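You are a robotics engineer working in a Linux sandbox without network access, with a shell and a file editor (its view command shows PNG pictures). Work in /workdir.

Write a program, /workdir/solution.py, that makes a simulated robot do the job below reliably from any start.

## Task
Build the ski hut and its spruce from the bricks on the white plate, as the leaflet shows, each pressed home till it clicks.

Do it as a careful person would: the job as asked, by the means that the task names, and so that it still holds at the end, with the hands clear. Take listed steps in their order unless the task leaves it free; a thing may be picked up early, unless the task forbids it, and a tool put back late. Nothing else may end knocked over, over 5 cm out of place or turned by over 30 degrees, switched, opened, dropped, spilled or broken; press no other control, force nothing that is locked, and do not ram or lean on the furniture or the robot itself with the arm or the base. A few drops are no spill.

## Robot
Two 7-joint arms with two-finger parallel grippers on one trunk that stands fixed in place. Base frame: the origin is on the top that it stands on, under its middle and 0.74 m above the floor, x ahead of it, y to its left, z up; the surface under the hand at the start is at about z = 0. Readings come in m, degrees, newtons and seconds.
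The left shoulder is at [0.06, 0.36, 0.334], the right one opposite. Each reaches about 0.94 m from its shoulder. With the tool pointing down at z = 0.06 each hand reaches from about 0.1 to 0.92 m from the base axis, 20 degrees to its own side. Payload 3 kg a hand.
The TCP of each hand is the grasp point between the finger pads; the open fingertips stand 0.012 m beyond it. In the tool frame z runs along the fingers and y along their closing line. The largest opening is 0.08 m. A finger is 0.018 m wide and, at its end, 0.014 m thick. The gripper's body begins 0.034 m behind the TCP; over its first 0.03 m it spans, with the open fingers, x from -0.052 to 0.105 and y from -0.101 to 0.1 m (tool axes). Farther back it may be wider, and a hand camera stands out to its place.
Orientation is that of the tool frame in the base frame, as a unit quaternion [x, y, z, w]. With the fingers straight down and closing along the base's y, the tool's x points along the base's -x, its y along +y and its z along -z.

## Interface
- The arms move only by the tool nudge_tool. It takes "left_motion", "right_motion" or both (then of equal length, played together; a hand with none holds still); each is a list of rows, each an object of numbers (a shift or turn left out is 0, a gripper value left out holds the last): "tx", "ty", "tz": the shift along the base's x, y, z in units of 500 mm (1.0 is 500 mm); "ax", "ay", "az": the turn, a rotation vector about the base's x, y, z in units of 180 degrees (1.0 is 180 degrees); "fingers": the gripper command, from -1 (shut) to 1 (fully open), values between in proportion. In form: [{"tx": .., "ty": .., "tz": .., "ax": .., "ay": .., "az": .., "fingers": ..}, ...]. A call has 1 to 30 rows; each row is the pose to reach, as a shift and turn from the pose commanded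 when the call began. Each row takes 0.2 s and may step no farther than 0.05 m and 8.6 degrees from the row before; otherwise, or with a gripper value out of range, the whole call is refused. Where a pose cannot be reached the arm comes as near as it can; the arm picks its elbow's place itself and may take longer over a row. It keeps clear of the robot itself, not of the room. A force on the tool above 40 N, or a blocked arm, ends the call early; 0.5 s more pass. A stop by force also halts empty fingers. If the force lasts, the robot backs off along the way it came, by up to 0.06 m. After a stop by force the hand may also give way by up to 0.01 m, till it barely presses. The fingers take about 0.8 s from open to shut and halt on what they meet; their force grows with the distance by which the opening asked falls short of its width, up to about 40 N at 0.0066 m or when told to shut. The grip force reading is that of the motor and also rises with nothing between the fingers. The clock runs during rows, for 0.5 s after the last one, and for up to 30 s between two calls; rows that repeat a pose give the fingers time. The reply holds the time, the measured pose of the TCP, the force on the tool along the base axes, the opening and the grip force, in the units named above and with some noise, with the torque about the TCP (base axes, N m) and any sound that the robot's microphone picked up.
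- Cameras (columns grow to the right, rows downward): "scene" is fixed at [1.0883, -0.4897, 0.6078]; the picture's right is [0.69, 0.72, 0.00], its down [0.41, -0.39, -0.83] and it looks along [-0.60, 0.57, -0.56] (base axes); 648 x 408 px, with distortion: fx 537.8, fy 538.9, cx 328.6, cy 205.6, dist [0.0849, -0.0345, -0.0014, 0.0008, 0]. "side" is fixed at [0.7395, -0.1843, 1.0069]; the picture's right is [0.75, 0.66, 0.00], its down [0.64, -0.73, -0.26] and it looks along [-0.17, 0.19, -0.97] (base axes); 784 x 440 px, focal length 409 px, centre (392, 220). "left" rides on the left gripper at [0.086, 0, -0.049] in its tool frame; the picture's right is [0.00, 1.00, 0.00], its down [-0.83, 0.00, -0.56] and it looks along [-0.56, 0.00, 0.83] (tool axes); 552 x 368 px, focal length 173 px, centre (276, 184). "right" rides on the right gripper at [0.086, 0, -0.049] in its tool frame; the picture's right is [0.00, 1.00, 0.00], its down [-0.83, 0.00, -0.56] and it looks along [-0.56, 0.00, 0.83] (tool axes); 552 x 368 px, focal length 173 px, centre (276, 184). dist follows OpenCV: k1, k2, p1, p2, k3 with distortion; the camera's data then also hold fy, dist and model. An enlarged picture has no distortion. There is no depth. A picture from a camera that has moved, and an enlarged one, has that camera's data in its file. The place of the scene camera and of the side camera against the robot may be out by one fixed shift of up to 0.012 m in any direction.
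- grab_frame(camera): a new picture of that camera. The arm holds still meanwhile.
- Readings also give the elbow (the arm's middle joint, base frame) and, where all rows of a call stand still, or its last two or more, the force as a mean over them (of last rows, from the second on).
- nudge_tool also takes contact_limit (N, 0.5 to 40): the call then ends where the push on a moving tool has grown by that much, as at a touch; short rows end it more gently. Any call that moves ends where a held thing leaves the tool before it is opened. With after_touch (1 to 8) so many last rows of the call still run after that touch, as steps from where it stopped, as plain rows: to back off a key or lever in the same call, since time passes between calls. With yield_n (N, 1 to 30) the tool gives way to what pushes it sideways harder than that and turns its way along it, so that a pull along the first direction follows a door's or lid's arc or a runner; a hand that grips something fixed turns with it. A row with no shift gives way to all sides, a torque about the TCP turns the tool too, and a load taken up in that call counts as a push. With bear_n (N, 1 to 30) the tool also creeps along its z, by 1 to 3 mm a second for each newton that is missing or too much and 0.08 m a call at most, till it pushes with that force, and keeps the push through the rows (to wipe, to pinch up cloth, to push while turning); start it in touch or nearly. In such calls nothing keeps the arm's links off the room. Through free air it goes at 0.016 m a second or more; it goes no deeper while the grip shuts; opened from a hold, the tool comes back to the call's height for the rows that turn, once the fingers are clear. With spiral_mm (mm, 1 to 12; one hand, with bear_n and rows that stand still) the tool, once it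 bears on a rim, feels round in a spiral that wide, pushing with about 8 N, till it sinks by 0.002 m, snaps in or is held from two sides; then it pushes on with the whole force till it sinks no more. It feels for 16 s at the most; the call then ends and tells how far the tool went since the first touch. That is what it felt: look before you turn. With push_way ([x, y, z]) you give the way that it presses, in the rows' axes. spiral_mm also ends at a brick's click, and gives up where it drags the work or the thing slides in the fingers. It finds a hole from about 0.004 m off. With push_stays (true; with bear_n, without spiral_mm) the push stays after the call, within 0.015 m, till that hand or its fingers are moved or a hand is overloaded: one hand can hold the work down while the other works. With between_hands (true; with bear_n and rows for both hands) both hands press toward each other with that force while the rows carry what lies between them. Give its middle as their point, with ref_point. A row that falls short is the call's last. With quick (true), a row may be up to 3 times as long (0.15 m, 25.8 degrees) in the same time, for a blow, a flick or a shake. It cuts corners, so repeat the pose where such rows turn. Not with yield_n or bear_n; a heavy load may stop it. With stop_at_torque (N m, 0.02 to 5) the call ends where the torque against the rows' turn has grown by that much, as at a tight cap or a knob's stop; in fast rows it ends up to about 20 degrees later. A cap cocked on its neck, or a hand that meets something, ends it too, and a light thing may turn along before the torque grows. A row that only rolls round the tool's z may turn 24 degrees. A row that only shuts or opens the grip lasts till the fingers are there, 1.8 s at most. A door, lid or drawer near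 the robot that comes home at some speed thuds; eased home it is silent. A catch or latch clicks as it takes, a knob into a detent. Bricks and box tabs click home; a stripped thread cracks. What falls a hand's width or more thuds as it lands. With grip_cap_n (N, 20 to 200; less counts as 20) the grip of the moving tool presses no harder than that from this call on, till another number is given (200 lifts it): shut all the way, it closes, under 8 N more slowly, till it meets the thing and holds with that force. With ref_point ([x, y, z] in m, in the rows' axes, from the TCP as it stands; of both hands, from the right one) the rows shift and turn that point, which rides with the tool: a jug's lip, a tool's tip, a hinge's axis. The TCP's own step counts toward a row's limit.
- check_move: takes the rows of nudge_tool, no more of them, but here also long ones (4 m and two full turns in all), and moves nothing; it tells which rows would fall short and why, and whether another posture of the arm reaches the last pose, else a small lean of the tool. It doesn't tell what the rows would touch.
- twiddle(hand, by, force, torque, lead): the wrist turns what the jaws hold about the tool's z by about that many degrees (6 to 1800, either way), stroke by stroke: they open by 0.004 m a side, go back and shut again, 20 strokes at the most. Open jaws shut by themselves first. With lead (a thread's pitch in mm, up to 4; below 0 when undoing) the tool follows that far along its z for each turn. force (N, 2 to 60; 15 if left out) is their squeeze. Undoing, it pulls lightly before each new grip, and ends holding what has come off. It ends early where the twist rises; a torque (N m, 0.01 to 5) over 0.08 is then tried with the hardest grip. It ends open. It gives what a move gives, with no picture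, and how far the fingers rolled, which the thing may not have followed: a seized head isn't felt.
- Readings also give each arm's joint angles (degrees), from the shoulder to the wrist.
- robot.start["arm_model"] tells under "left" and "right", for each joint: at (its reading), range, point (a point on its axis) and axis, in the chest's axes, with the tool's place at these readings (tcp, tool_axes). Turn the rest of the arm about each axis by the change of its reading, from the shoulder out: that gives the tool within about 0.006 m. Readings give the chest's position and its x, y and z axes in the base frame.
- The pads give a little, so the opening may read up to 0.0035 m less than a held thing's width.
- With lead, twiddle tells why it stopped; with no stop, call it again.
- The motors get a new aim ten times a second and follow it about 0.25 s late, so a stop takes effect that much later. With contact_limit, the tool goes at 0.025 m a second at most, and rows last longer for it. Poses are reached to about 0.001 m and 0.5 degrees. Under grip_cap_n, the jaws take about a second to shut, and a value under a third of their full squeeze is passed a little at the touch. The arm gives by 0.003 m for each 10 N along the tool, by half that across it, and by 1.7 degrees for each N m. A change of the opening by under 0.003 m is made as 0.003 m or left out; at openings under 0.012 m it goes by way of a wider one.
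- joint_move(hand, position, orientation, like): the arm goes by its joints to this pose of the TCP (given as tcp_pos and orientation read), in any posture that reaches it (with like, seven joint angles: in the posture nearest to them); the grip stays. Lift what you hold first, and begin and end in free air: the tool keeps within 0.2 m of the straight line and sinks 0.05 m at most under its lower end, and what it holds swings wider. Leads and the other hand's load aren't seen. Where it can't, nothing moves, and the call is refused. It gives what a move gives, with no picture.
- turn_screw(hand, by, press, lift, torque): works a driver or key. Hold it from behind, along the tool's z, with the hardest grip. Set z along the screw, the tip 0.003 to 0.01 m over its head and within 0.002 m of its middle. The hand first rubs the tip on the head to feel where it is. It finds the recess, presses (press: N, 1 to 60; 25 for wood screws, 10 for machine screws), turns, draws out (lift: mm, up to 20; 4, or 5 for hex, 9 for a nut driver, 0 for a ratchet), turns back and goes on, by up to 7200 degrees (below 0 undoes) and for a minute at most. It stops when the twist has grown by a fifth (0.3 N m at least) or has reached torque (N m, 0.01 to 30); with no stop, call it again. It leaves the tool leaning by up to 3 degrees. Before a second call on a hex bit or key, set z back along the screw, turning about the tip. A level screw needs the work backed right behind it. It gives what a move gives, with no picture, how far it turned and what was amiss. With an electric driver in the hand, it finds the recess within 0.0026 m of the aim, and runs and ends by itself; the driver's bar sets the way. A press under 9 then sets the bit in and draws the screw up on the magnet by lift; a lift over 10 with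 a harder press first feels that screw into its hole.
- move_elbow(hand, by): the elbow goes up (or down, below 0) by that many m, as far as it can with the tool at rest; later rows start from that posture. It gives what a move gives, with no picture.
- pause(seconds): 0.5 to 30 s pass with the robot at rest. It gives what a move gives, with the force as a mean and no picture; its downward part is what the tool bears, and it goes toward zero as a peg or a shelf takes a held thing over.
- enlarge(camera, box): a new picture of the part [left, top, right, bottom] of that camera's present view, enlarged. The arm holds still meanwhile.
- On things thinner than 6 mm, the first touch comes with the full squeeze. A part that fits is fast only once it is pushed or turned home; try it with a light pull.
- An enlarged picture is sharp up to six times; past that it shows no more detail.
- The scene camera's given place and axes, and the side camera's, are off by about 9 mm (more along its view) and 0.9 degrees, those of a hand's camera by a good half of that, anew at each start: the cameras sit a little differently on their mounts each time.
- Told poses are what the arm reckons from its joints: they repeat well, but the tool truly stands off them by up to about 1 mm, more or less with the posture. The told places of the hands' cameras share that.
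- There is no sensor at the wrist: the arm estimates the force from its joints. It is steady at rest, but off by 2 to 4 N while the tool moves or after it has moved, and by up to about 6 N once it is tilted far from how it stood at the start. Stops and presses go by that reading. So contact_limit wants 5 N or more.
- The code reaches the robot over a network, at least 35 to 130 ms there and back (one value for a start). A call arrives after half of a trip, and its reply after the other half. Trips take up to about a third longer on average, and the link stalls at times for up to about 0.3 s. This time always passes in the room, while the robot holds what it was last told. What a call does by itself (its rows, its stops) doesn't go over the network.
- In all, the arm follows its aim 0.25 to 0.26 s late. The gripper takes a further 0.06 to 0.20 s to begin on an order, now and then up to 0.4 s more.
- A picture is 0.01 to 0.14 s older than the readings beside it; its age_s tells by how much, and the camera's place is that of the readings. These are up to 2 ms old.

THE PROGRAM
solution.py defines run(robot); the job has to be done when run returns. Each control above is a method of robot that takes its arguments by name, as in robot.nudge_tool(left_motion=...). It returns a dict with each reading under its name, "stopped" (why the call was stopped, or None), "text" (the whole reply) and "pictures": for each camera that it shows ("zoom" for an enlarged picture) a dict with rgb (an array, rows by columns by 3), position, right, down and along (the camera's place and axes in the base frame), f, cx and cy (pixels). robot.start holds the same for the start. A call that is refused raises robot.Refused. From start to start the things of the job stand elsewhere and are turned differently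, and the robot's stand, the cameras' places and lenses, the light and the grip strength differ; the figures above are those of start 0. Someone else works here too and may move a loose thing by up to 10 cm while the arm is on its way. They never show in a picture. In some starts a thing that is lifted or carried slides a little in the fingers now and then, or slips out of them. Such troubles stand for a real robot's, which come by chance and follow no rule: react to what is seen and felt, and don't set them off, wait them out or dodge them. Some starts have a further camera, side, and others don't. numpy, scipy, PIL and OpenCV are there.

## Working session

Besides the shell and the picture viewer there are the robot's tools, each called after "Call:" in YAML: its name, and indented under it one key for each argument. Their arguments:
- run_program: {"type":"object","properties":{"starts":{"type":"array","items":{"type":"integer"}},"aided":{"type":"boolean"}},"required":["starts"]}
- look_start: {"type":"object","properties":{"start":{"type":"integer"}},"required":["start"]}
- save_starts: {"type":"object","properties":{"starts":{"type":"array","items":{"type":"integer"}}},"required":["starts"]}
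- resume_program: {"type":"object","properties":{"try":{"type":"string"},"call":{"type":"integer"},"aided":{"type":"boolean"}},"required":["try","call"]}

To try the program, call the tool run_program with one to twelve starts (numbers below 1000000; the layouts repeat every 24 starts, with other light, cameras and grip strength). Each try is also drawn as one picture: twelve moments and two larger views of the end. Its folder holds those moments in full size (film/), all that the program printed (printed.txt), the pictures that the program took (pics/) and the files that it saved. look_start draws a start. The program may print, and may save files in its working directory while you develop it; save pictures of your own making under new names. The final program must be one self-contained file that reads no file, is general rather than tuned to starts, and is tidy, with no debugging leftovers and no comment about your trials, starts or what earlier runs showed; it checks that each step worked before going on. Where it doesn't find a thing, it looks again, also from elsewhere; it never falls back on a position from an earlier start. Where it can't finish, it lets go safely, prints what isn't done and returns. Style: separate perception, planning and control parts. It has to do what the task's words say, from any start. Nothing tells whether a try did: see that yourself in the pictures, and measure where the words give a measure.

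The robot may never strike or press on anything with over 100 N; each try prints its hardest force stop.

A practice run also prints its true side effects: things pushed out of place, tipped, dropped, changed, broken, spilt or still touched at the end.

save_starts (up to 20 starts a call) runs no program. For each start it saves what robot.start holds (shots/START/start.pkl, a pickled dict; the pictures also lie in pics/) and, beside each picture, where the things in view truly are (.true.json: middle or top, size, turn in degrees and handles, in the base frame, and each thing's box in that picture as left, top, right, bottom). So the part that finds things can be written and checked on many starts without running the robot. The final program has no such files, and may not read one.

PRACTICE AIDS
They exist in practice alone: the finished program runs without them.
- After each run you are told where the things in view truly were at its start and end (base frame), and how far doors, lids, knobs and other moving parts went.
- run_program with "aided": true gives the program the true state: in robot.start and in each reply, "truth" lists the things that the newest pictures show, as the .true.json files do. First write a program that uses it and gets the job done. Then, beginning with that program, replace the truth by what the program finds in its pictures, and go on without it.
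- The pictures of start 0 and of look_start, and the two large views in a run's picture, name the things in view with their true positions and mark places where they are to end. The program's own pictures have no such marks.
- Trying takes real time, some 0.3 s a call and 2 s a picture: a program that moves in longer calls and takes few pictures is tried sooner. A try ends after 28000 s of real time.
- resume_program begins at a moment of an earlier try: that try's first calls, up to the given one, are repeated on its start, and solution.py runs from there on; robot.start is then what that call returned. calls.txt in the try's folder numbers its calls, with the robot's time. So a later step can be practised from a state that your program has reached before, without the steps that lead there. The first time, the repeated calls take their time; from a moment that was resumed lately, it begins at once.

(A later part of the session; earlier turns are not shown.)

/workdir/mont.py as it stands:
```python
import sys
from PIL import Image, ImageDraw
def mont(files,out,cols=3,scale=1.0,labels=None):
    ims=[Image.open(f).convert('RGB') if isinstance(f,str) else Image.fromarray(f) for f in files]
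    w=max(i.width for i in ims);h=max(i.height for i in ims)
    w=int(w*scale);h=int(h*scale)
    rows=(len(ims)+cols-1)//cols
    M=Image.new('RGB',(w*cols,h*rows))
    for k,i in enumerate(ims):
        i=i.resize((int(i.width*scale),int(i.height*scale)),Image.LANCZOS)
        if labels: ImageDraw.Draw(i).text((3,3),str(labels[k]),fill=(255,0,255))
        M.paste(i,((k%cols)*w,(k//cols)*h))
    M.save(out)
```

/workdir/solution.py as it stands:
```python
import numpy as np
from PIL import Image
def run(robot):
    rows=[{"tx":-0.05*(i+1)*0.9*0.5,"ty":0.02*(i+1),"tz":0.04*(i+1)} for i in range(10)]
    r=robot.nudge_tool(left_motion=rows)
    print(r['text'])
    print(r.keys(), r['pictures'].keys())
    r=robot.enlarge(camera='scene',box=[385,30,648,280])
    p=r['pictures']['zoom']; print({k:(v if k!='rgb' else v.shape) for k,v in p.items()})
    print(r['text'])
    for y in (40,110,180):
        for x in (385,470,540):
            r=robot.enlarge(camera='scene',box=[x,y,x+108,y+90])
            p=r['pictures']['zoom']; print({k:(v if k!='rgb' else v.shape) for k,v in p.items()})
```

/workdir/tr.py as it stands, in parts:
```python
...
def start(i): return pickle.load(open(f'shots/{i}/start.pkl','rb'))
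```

View /workdir/v/a.png

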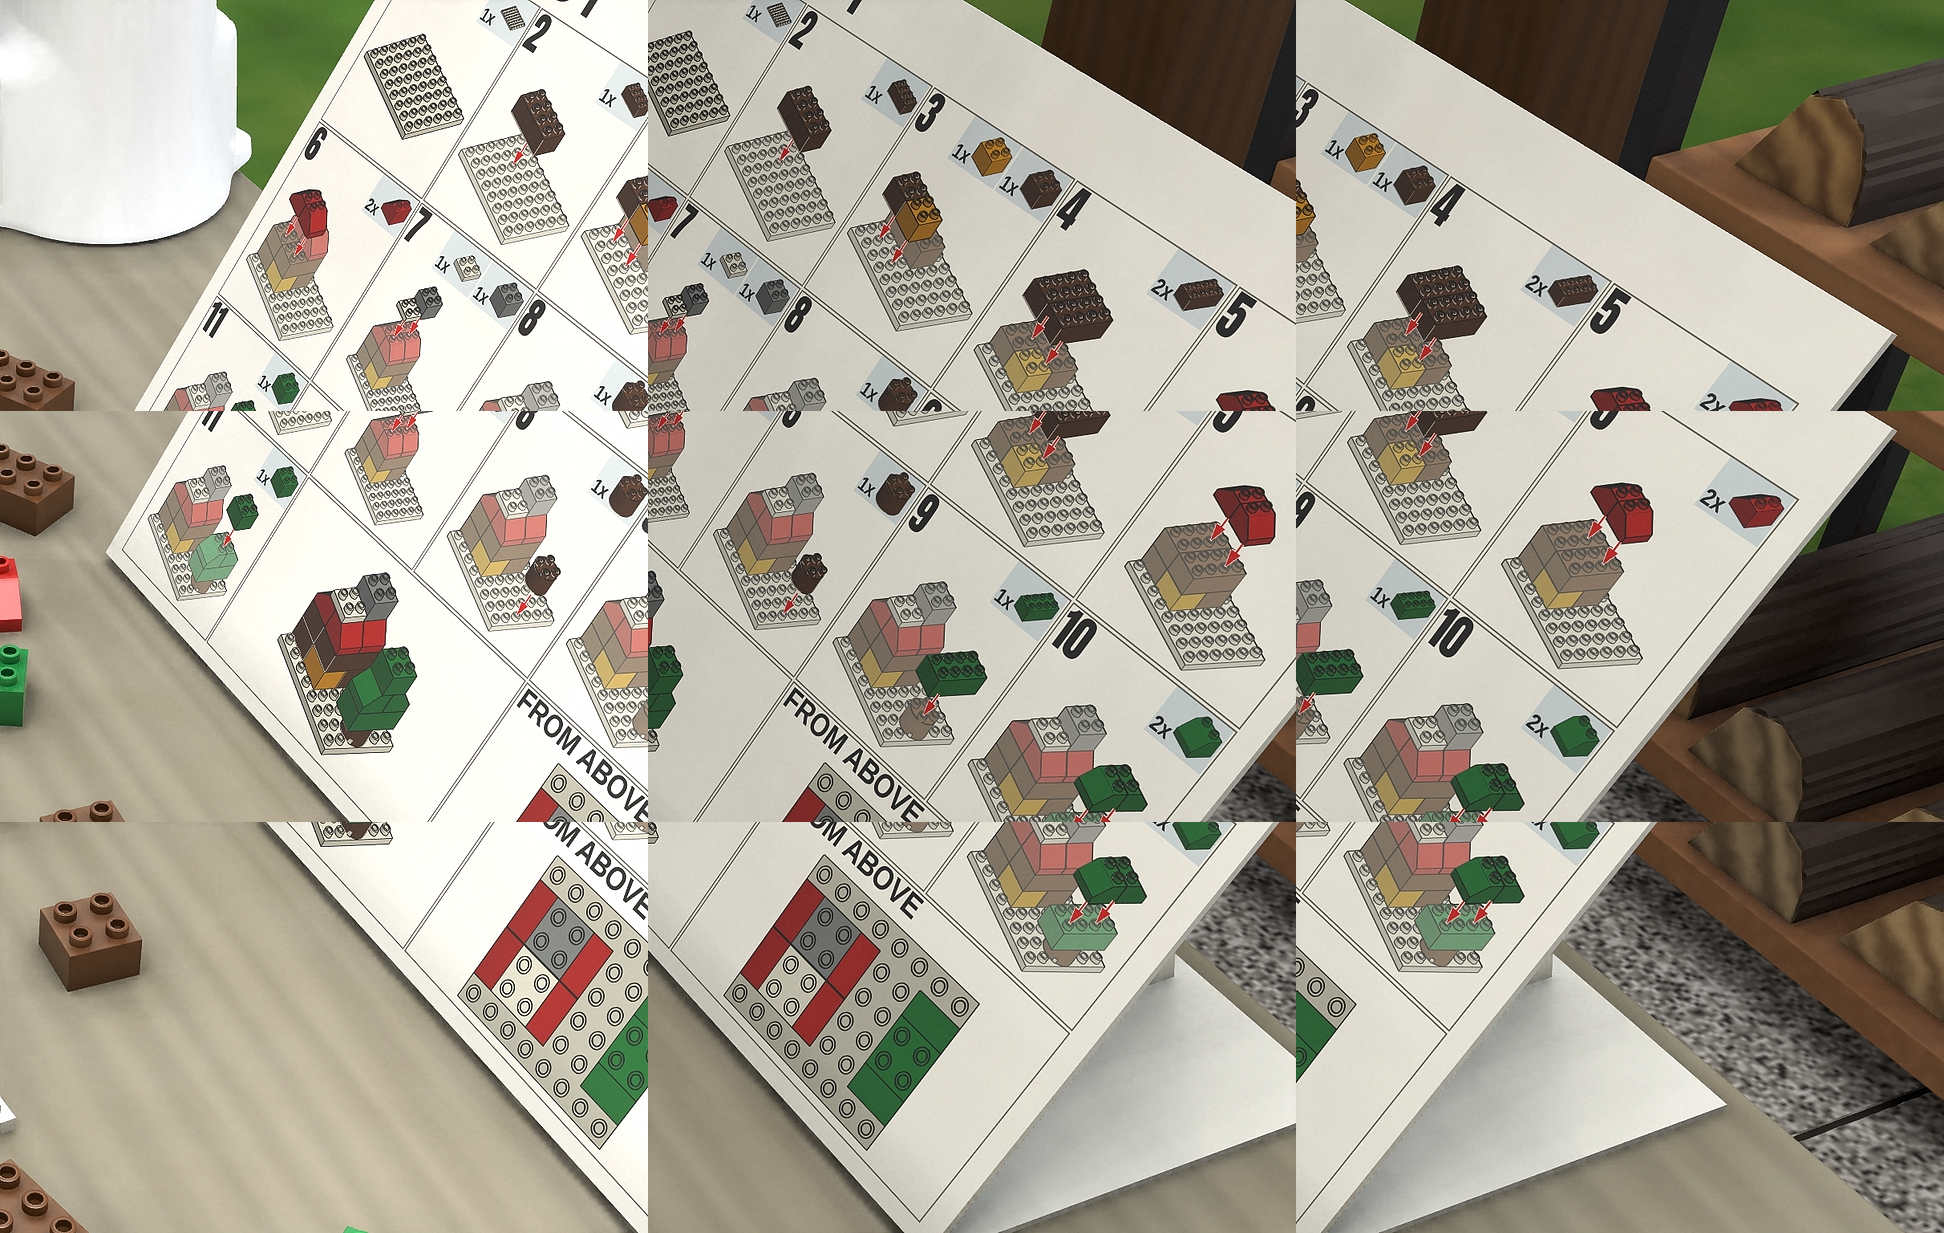

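```bash
cd /workdir; cat > lib0.py <<'E'
import numpy as np, math
from scipy.spatial.transform import Rotation as Rot
def down(yaw,pitch=0):
    # yaw: heading of tool -x (view direction) in degrees
    return Rot.from_euler('z',yaw,degrees=True)*Rot.from_euler('y',-pitch,degrees=True)*Rot.from_quat([0,1,0,0])
class Arm:
    def __init__(s,robot,side,st):
        s.robot=robot;s.side=side;s.st=st
    @property
    def p(s): return np.array(s.st['r'][s.side+'_tcp_pos'])
    @property
    def R(s): return Rot.from_quat(s.st['r'][s.side+'_orientation'])
    def call(s,rows,**k):
        r=s.robot.nudge_tool(**{s.side+'_motion':rows},**k); s.st['r']=r; return r
    def go(s,p=None,R=None,step=0.04,fingers=None,hold=0,**k):
        p=s.p if p is None else np.array(p,float); R=s.R if R is None else R
        while True:
            d=p-s.p; w=(R*s.R.inv()).as_rotvec(degrees=True)
            n=max(1,math.ceil(max(np.linalg.norm(d)/step,np.linalg.norm(w)/8)))
            rows=[]
            for i in range(min(n,30-hold)):
                f=(i+1)/n
                row=dict(zip(('tx','ty','tz','ax','ay','az'),map(float,[*(d*f/0.5),*(w*f/180)])))
                if fingers is not None: row['fingers']=fingers
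                rows.append(row)
            rows+=[rows[-1]]*hold
            r=s.call(rows,**k)
            if n<=30-hold or r['stopped']: return r
    def rel(s,d,step=0.04,hold=0,fingers=None,**k):
        d=np.array(d,float); n=max(1,math.ceil(np.linalg.norm(d)/step))
        rows=[dict(zip(('tx','ty','tz'),map(float,d*(i+1)/n/0.5))) for i in range(n)]
        if fingers is not None:
            for r in rows: r['fingers']=fingers
        return s.call(rows+[rows[-1]]*hold,**k)
    def grip(s,w,**k):
        return s.call([{'fingers':float(np.clip(w/0.04-1,-1,1))}],**k)
    def show(s,tag=''):
        r=s.st['r'];h=s.side
        extra=[l for l in r['text'].split('\n') if not l.startswith(('left_','right_','chest','time_s','left joints','right joints'))]
        print(tag,r['time_s'],r[h+'_tcp_pos'],r[h+'_orientation'],'F',r[h+'_wrist_force'],'M',r[h+'_moment'],'open',r[h+'_opening'],r[h+'_grasp_force'],'stop',r['stopped'],extra)
def project(pic,P):
    d=np.asarray(P)-pic['position']
    z=d@pic['along']
    return np.stack([pic['cx']+pic['f']*(d@pic['right'])/z,pic['cy']+pic['f']*(d@pic['down'])/z],-1)
E
cat lib0.py > solution.py; cat >> solution.py <<'E'
def run(robot):
    st={'r':robot.start}
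    L=Arm(robot,'left',st);A=Arm(robot,'right',st)
    L.go([0.5,0.45,0.5])
    A.go([0.53,0.0,0.3],down(90,20)); A.show()
    r=robot.grab_frame(camera='right'); print(r['text'],r.keys())
    p=r['pictures']['right']
    for y in (40,110,180):
        for x in (130,230,330):
            r=robot.enlarge(camera='right',box=[x,y,x+115,y+80])
    A.go([0.53,0.0,0.2],down(90,0)); A.show()
    A.go([0.53,0.0,0.1],down(0,0)); A.show()
    r=robot.grab_frame(camera='right')
    r=robot.enlarge(camera='right',box=[176,100,376,240])
    r=robot.enlarge(camera='right',box=[230,130,322,191])
    r=robot.enlarge(camera='right',box=[138,184,414,368])
    r=robot.grab_frame(camera='side')
    r=robot.grab_frame(camera='scene')
    print(robot.check_move(right_motion=[{'tx':0.9}]))
    print(robot.check_move(right_motion=[{'az':0.5},{'az':0.9},{'az':1.3}]))
E
```

```text
(no output)
```

Call:
run_program:
  starts: [18]

```text
start 18: the program ran to its end; ended at 12 s after 22 calls; force stops 0; side effects: none; picture: runs/004_start18/film.png
truly, at the start (base frame, m): white base plate middle [0.516, 0.004, 0.005], turned 2.0 degrees; brown two-by-four brick middle [0.664, -0.138, 0.012], turned 13.0 degrees; brown two-by-two brick middle [0.502, 0.124, 0.012], turned -94.0 degrees; yellow two-by-two brick middle [0.353, -0.033, 0.012], turned 176.0 degrees; brown two-by-four brick middle [0.242, 0.211, 0.012], turned 28.0 degrees; brown two-by-four brick middle [0.641, 0.028, 0.012], turned 12.0 degrees; red two-by-two sloped brick middle [0.192, -0.078, 0.012], turned 10.0 degrees; red two-by-two sloped brick middle [0.198, -0.22, 0.012], turned -6.0 degrees; red two-by-two sloped brick middle [0.324, 0.162, 0.012], turned -19.0 degrees; red two-by-two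 sloped brick middle [0.816, 0.128, 0.012], turned -25.0 degrees; grey two-by-two brick middle [0.483, -0.107, 0.012], turned -178.0 degrees; white two-by-two building plate middle [0.76, -0.049, 0.005], turned -110.0 degrees; brown round brick middle [0.637, -0.054, 0.012], turned 86.0 degrees; green two-by-four brick middle [0.716, 0.115, 0.012], turned -54.0 degrees; green two-by-two sloped brick middle [0.493, -0.188, 0.012], turned 115.0 degrees; green two-by-two sloped brick middle [0.386, 0.135, 0.012], turned -120.0 degrees
truly, at the end (base frame, m): white base plate middle [0.516, 0.004, 0.005], turned 2.0 degrees; brown two-by-four brick middle [0.664, -0.138, 0.012], turned 13.0 degrees; brown two-by-two brick middle [0.502, 0.124, 0.012], turned -94.0 degrees; brown two-by-four brick middle [0.242, 0.211, 0.012], turned 28.0 degrees; brown two-by-four brick middle [0.641, 0.028, 0.012], turned 12.0 degrees; red two-by-two sloped brick middle [0.192, -0.078, 0.012], turned 10.0 degrees; red two-by-two sloped brick middle [0.198, -0.22, 0.012], turned -6.0 degrees; red two-by-two sloped brick middle [0.324, 0.162, 0.012], turned -19.0 degrees; red two-by-two sloped brick middle [0.816, 0.128, 0.012], turned -25.0 degrees; grey two-by-two brick middle [0.483, -0.107, 0.012], turned -178.0 degrees; white two-by-two building plate middle [0.76, -0.049, 0.005], turned -110.0 degrees; brown round brick middle [0.637, -0.054, 0.012], turned 86.0 degrees; green two-by-four brick middle [0.716, 0.115, 0.012], turned -54.0 degrees; green two-by-two sloped brick middle [0.493, -0.188, 0.012], turned 115.0 degrees; green two-by-two sloped brick middle [0.386, 0.135, 0.012], turned -120.0 degrees; green two-by-two brick middle [0.167, 0.047, 0.012], turned -97.0 degrees
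 5.9 [0.5297, 0.0007, 0.3005] [0.698, -0.695, -0.123, -0.123] F [1.6, -0.1, 0.3] M [-0.01, 0.18, -0.16] open 0.08 0.0 stop None []
taken dict_keys(['stopped', 'text', 'taken', 'pictures'])
 8.2 [0.5303, 0.0, 0.1994] [-0.707, 0.708, -0.004, 0.0] F [-0.2, 0.3, 0.3] M [-0.08, -0.06, -0.02] open 0.08 0.0 stop None []
 11.2 [0.5304, -0.0, 0.1001] [0.004, 1.0, 0.004, 0.004] F [0.0, 1.0, 0.0] M [0.05, -0.06, 0.07] open 0.08 0.0 stop None []
{'stopped': None, 'text': 'right hand would fall short: row 1 (row 1: the arm is stretched; short by 0.196 m and 0.0 degrees; no clear posture reaches the last pose from here)', 'right hand would fall short': 'row 1 (row 1: the arm is stretched; short by 0.196 m and 0.0 degrees; no clear posture reaches the last pose from here)', 'pictures': {}}
{'stopped': None, 'text': 'every row is in reach', 'every row is in reach': '', 'pictures': {}}
```

```bash
cd /workdir; ls runs/004_start18/pics | grep png | tr '\n' ' '; python3 -c "
from mont import *
import glob
f=sorted(glob.glob('runs/004_start18/pics/*.png'))[4:]
mont(f[1:10],'v/a.png',3,1)
mont(f[:1]+f[10:],'v/b.png',3,1)
"
```

```text
000_left.png 000_right.png 000_scene.png 000_side.png 004_right.png 005_zoom.png 006_zoom.png 007_zoom.png 008_zoom.png 009_zoom.png 010_zoom.png 011_zoom.png 012_zoom.png 013_zoom.png 017_right.png 018_zoom.png 019_zoom.png 020_zoom.png 021_side.png 022_scene.png 
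```

View /workdir/v/a.png

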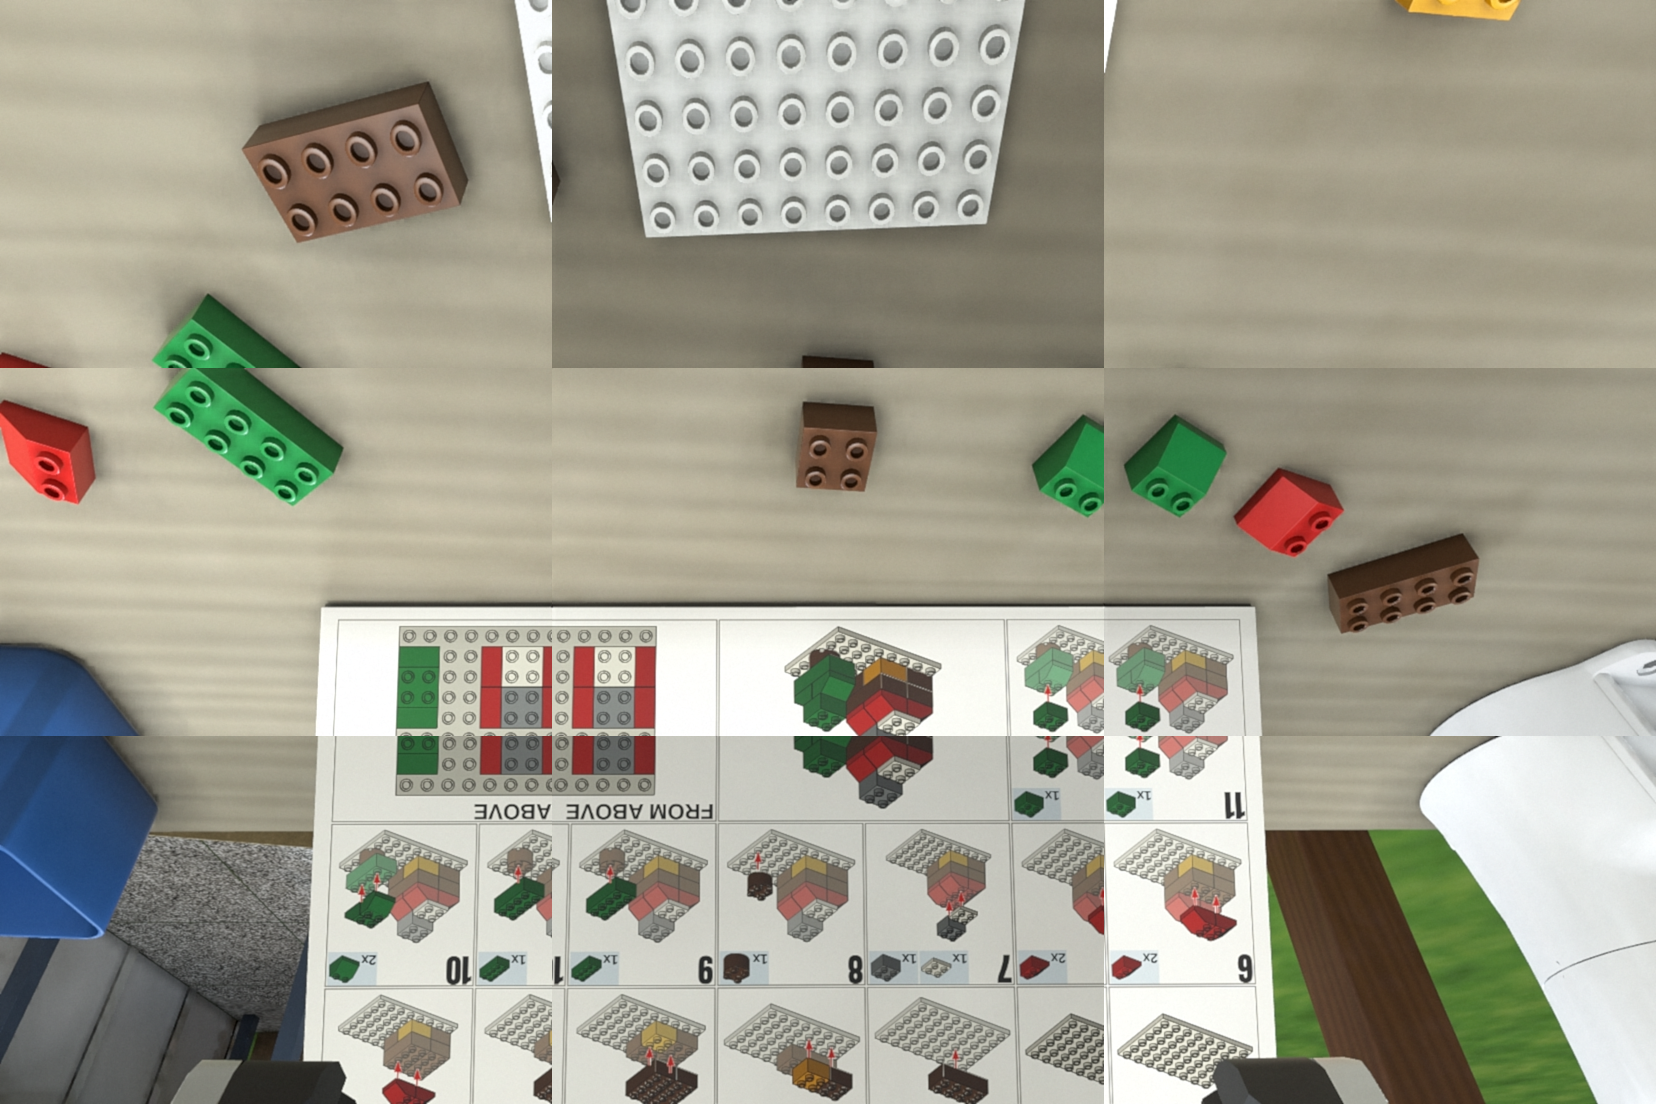

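View /workdir/v/b.png

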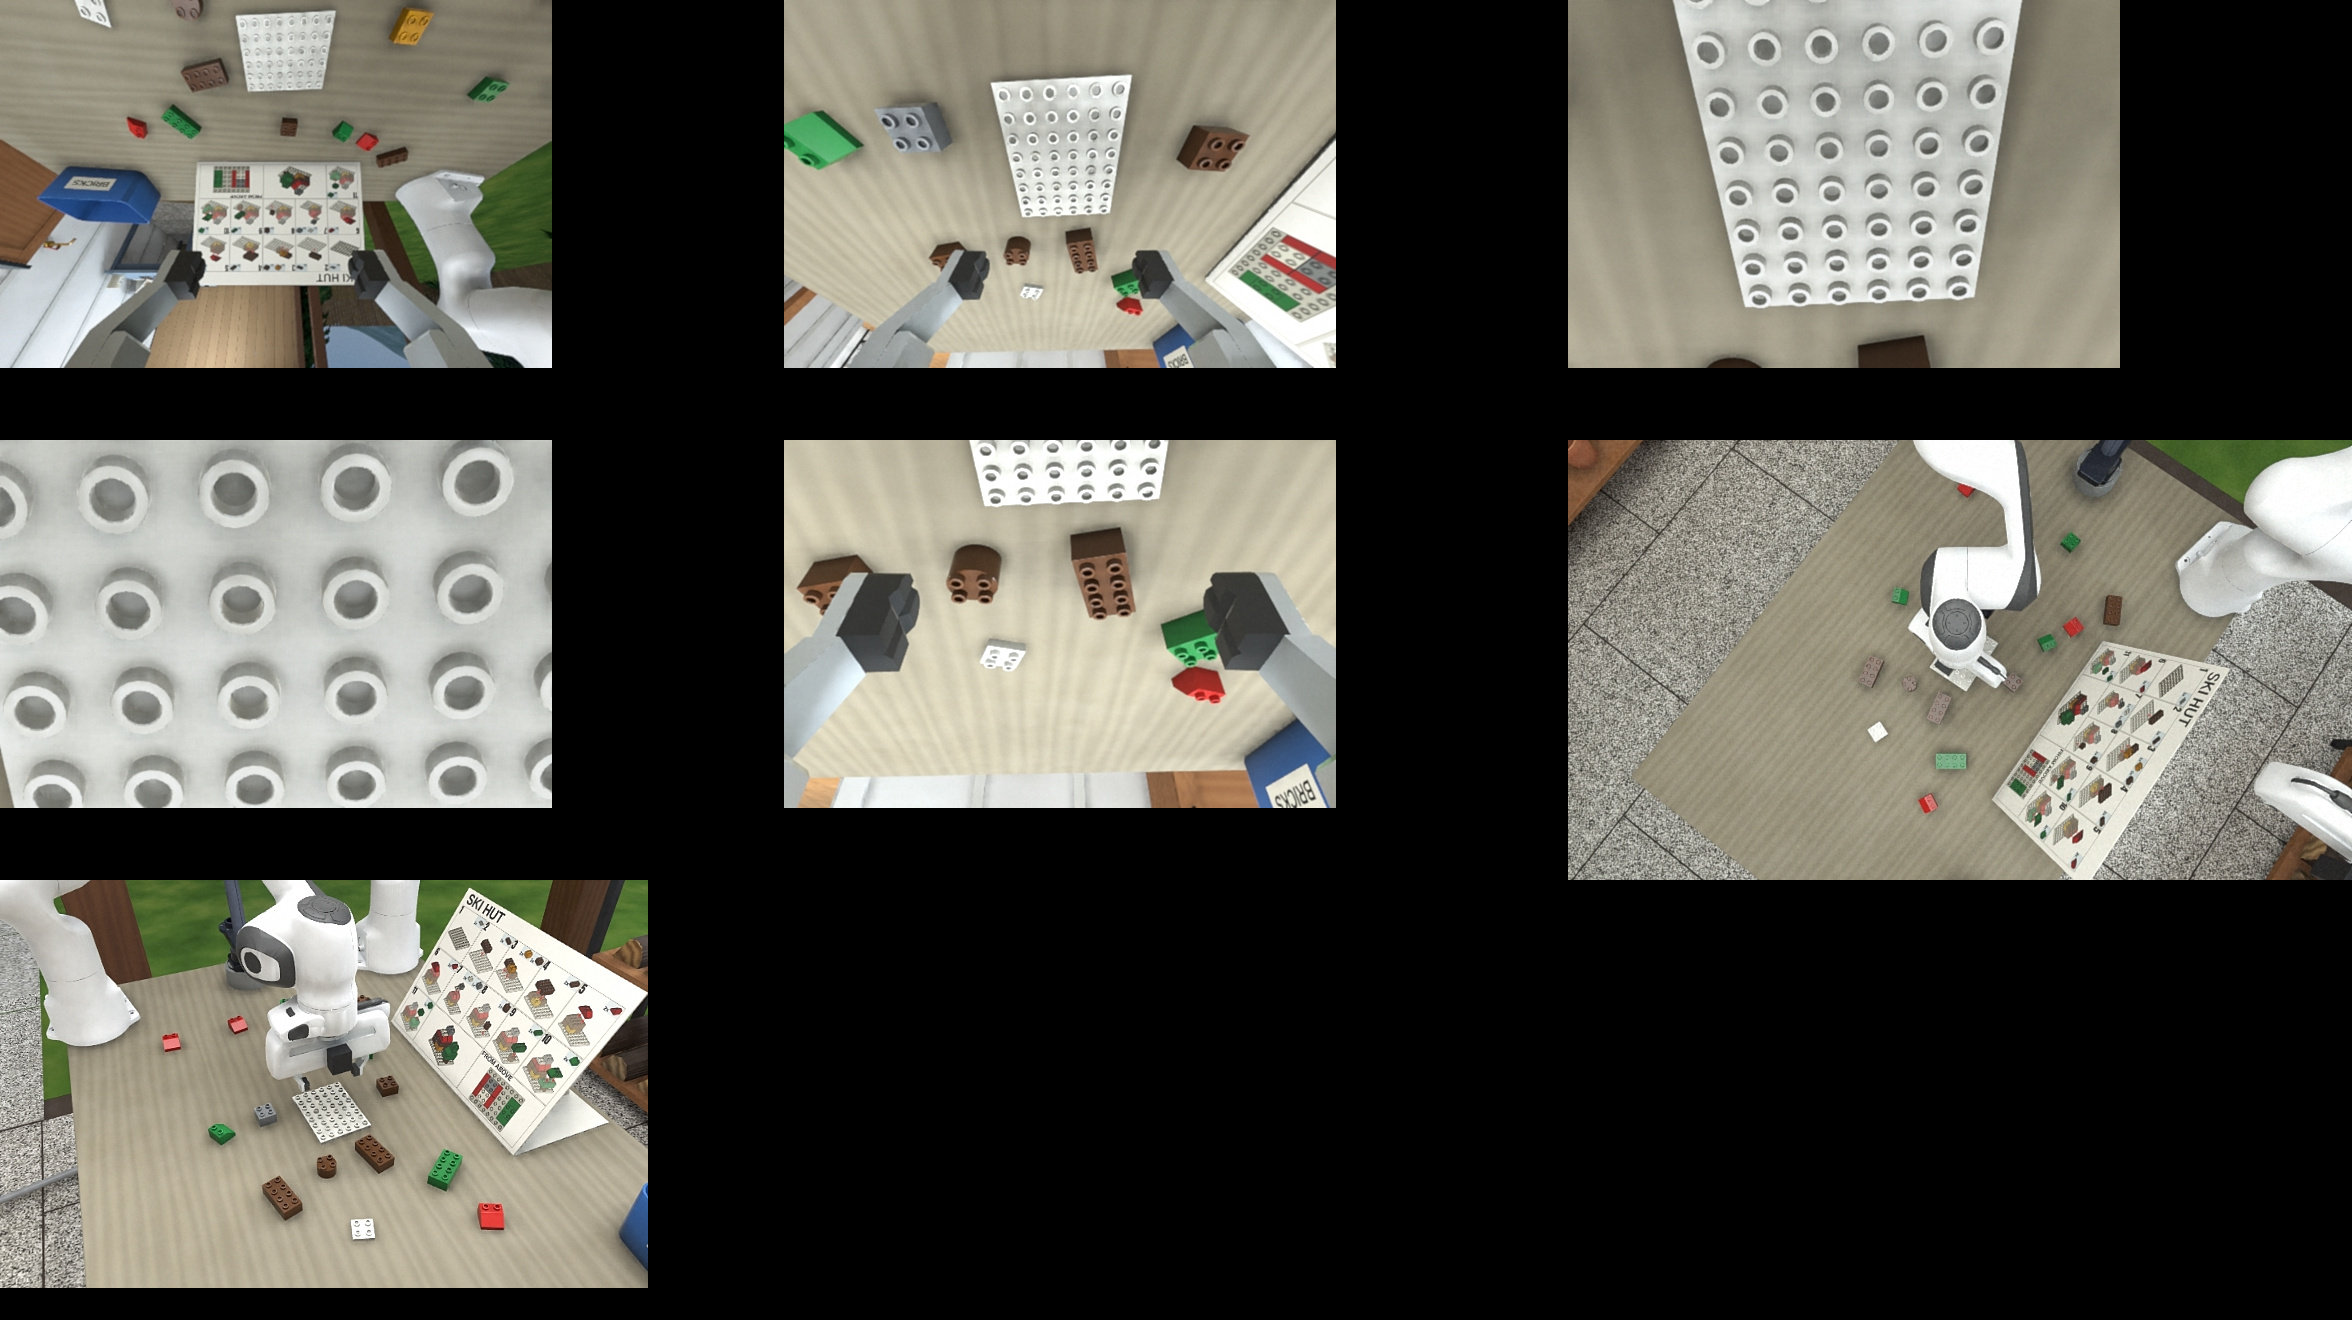

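```bash
cd /workdir; cat lib0.py > solution.py; cat >> solution.py <<'E'
def zoom(robot,cam,P,half):
    p=robot.grab_frame(camera=cam)['pictures'][cam] if not hasattr(zoom,'pic') else zoom.pic
    u,v=project(p,P)
    return robot.enlarge(camera=cam,box=[u-half*1.5,v-half,u+half*1.5,v+half])
def run(robot):
    st={'r':robot.start}
    L=Arm(robot,'left',st);A=Arm(robot,'right',st)
    L.go([0.4,0.55,0.5])
    A.go([0.53,0.12,0.3],down(90,20)); A.show()
    r=robot.grab_frame(camera='right')
    for y in (110,165,220):
        for x in (160,235,310):
            r=robot.enlarge(camera='right',box=[x,y,x+92,y+61])
    A.go([0.483,-0.107,0.15],down(2,0)); A.show()
    A.go([0.483,-0.107,0.15]); A.show()
    A.go([0.483,-0.107,0.016],step=0.02); A.show()
    A.go([0.483,-0.107,0.016],step=0.02); A.show()
    r=robot.enlarge(camera='right',box=[156,190,396,350])
    A.grip(0.045); A.show()
    r=robot.enlarge(camera='right',box=[196,210,356,317])
    A.grip(0); A.show()
    r=robot.enlarge(camera='right',box=[196,210,356,317])
    A.rel([0,0,0.05]); A.show()
    r=robot.enlarge(camera='right',box=[196,210,356,317])
    r=robot.enlarge(camera='right',box=[230,230,322,291])
    p=robot.start['pictures']['scene']
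    u,v=project(p,A.p)
    r=robot.enlarge(camera='scene',box=[u-54,v-34,u+54,v+34])
    r=robot.enlarge(camera='scene',box=[u-108,v-108,u+108,v+34])
E
```

```text
(no output)
```

Call:
run_program:
  starts: [18]

```text
start 18: the program ran to its end; ended at 19 s after 26 calls; force stops 0; side effects: hut is still touched; picture: runs/005_start18/film.png
truly, at the start (base frame, m): white base plate middle [0.516, 0.004, 0.005], turned 2.0 degrees; brown two-by-four brick middle [0.664, -0.138, 0.012], turned 13.0 degrees; brown two-by-two brick middle [0.502, 0.124, 0.012], turned -94.0 degrees; yellow two-by-two brick middle [0.353, -0.033, 0.012], turned 176.0 degrees; brown two-by-four brick middle [0.242, 0.211, 0.012], turned 28.0 degrees; brown two-by-four brick middle [0.641, 0.028, 0.012], turned 12.0 degrees; red two-by-two sloped brick middle [0.192, -0.078, 0.012], turned 10.0 degrees; red two-by-two sloped brick middle [0.198, -0.22, 0.012], turned -6.0 degrees; red two-by-two sloped brick middle [0.324, 0.162, 0.012], turned -19.0 degrees; red two-by-two sloped brick middle [0.816, 0.128, 0.012], turned -25.0 degrees; grey two-by-two brick middle [0.483, -0.107, 0.012], turned -178.0 degrees; white two-by-two building plate middle [0.76, -0.049, 0.005], turned -110.0 degrees; brown round brick middle [0.637, -0.054, 0.012], turned 86.0 degrees; green two-by-four brick middle [0.716, 0.115, 0.012], turned -54.0 degrees; green two-by-two sloped brick middle [0.493, -0.188, 0.012], turned 115.0 degrees; green two-by-two sloped brick middle [0.386, 0.135, 0.012], turned -120.0 degrees
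truly, at the end (base frame, m): white base plate middle [0.516, 0.004, 0.005], turned 2.0 degrees; brown two-by-four brick middle [0.664, -0.138, 0.012], turned 13.0 degrees; brown two-by-two brick middle [0.502, 0.124, 0.012], turned -94.0 degrees; yellow two-by-two brick middle [0.353, -0.033, 0.012], turned 176.0 degrees; brown two-by-four brick middle [0.242, 0.211, 0.012], turned 28.0 degrees; brown two-by-four brick middle [0.641, 0.028, 0.012], turned 12.0 degrees; red two-by-two sloped brick middle [0.192, -0.078, 0.012], turned 10.0 degrees; red two-by-two sloped brick middle [0.198, -0.22, 0.012], turned -6.0 degrees; red two-by-two sloped brick middle [0.324, 0.162, 0.012], turned -19.0 degrees; red two-by-two sloped brick middle [0.816, 0.128, 0.012], turned -25.0 degrees; grey two-by-two brick middle [0.483, -0.107, 0.062], turned -178.0 degrees; white two-by-two building plate middle [0.76, -0.049, 0.005], turned -110.0 degrees; brown round brick middle [0.637, -0.054, 0.012], turned 86.0 degrees; green two-by-four brick middle [0.716, 0.115, 0.012], turned -54.0 degrees; green two-by-two sloped brick middle [0.493, -0.188, 0.012], turned 115.0 degrees; green two-by-two sloped brick middle [0.386, 0.135, 0.012], turned -120.0 degrees
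 6.7 [0.5302, 0.1196, 0.2997] [0.697, -0.695, -0.122, -0.124] F [0.6, -0.6, -0.2] M [-0.09, 0.07, -0.13] open 0.08 0.0 stop None []
 10.9 [0.4828, -0.1067, 0.15] [-0.016, 1.0, 0.001, -0.001] F [1.1, 0.9, 0.7] M [-0.19, 0.14, 0.09] open 0.08 0.1 stop None []
 11.7 [0.4828, -0.1067, 0.1504] [-0.016, 1.0, 0.001, -0.001] F [0.2, 0.6, -0.5] M [-0.05, 0.04, 0.09] open 0.08 0.0 stop None []
 13.7 [0.4833, -0.107, 0.016] [-0.016, 1.0, 0.002, -0.001] F [0.6, -0.7, 0.8] M [0.06, 0.05, -0.08] open 0.08 0.0 stop None []
 14.5 [0.4832, -0.1071, 0.0156] [-0.016, 1.0, 0.002, -0.001] F [0.3, 0.3, 0.3] M [-0.05, -0.03, -0.14] open 0.08 0.0 stop None []
 15.8 [0.4832, -0.1071, 0.0156] [-0.016, 1.0, 0.002, -0.001] F [0.2, 0.4, 0.2] M [-0.05, -0.03, -0.14] open 0.045 0.1 stop None []
 17.6 [0.4832, -0.1071, 0.0156] [-0.016, 1.0, 0.002, -0.001] F [0.2, 0.4, 0.2] M [-0.06, -0.03, -0.14] open 0.031 26.2 stop None []
 18.8 [0.4828, -0.1072, 0.0664] [-0.016, 1.0, 0.002, -0.001] F [1.0, 0.6, -0.1] M [-0.03, 0.16, 0.07] open 0.031 26.1 stop None []
```

```bash
cd /workdir; R=$(ls -d runs/* | tail -1); python3 -c "
from mont import *
import glob,numpy as np
f=sorted(glob.glob('$R/pics/*.png'))[4:]
mont([np.array(Image.open(x))[::-1,::-1] for x in f[1:10][::-1]],'v/a.png',3,1.1)
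mont(f[10:],'v/b.png',3,1)
"
```

```text
(no output)
```

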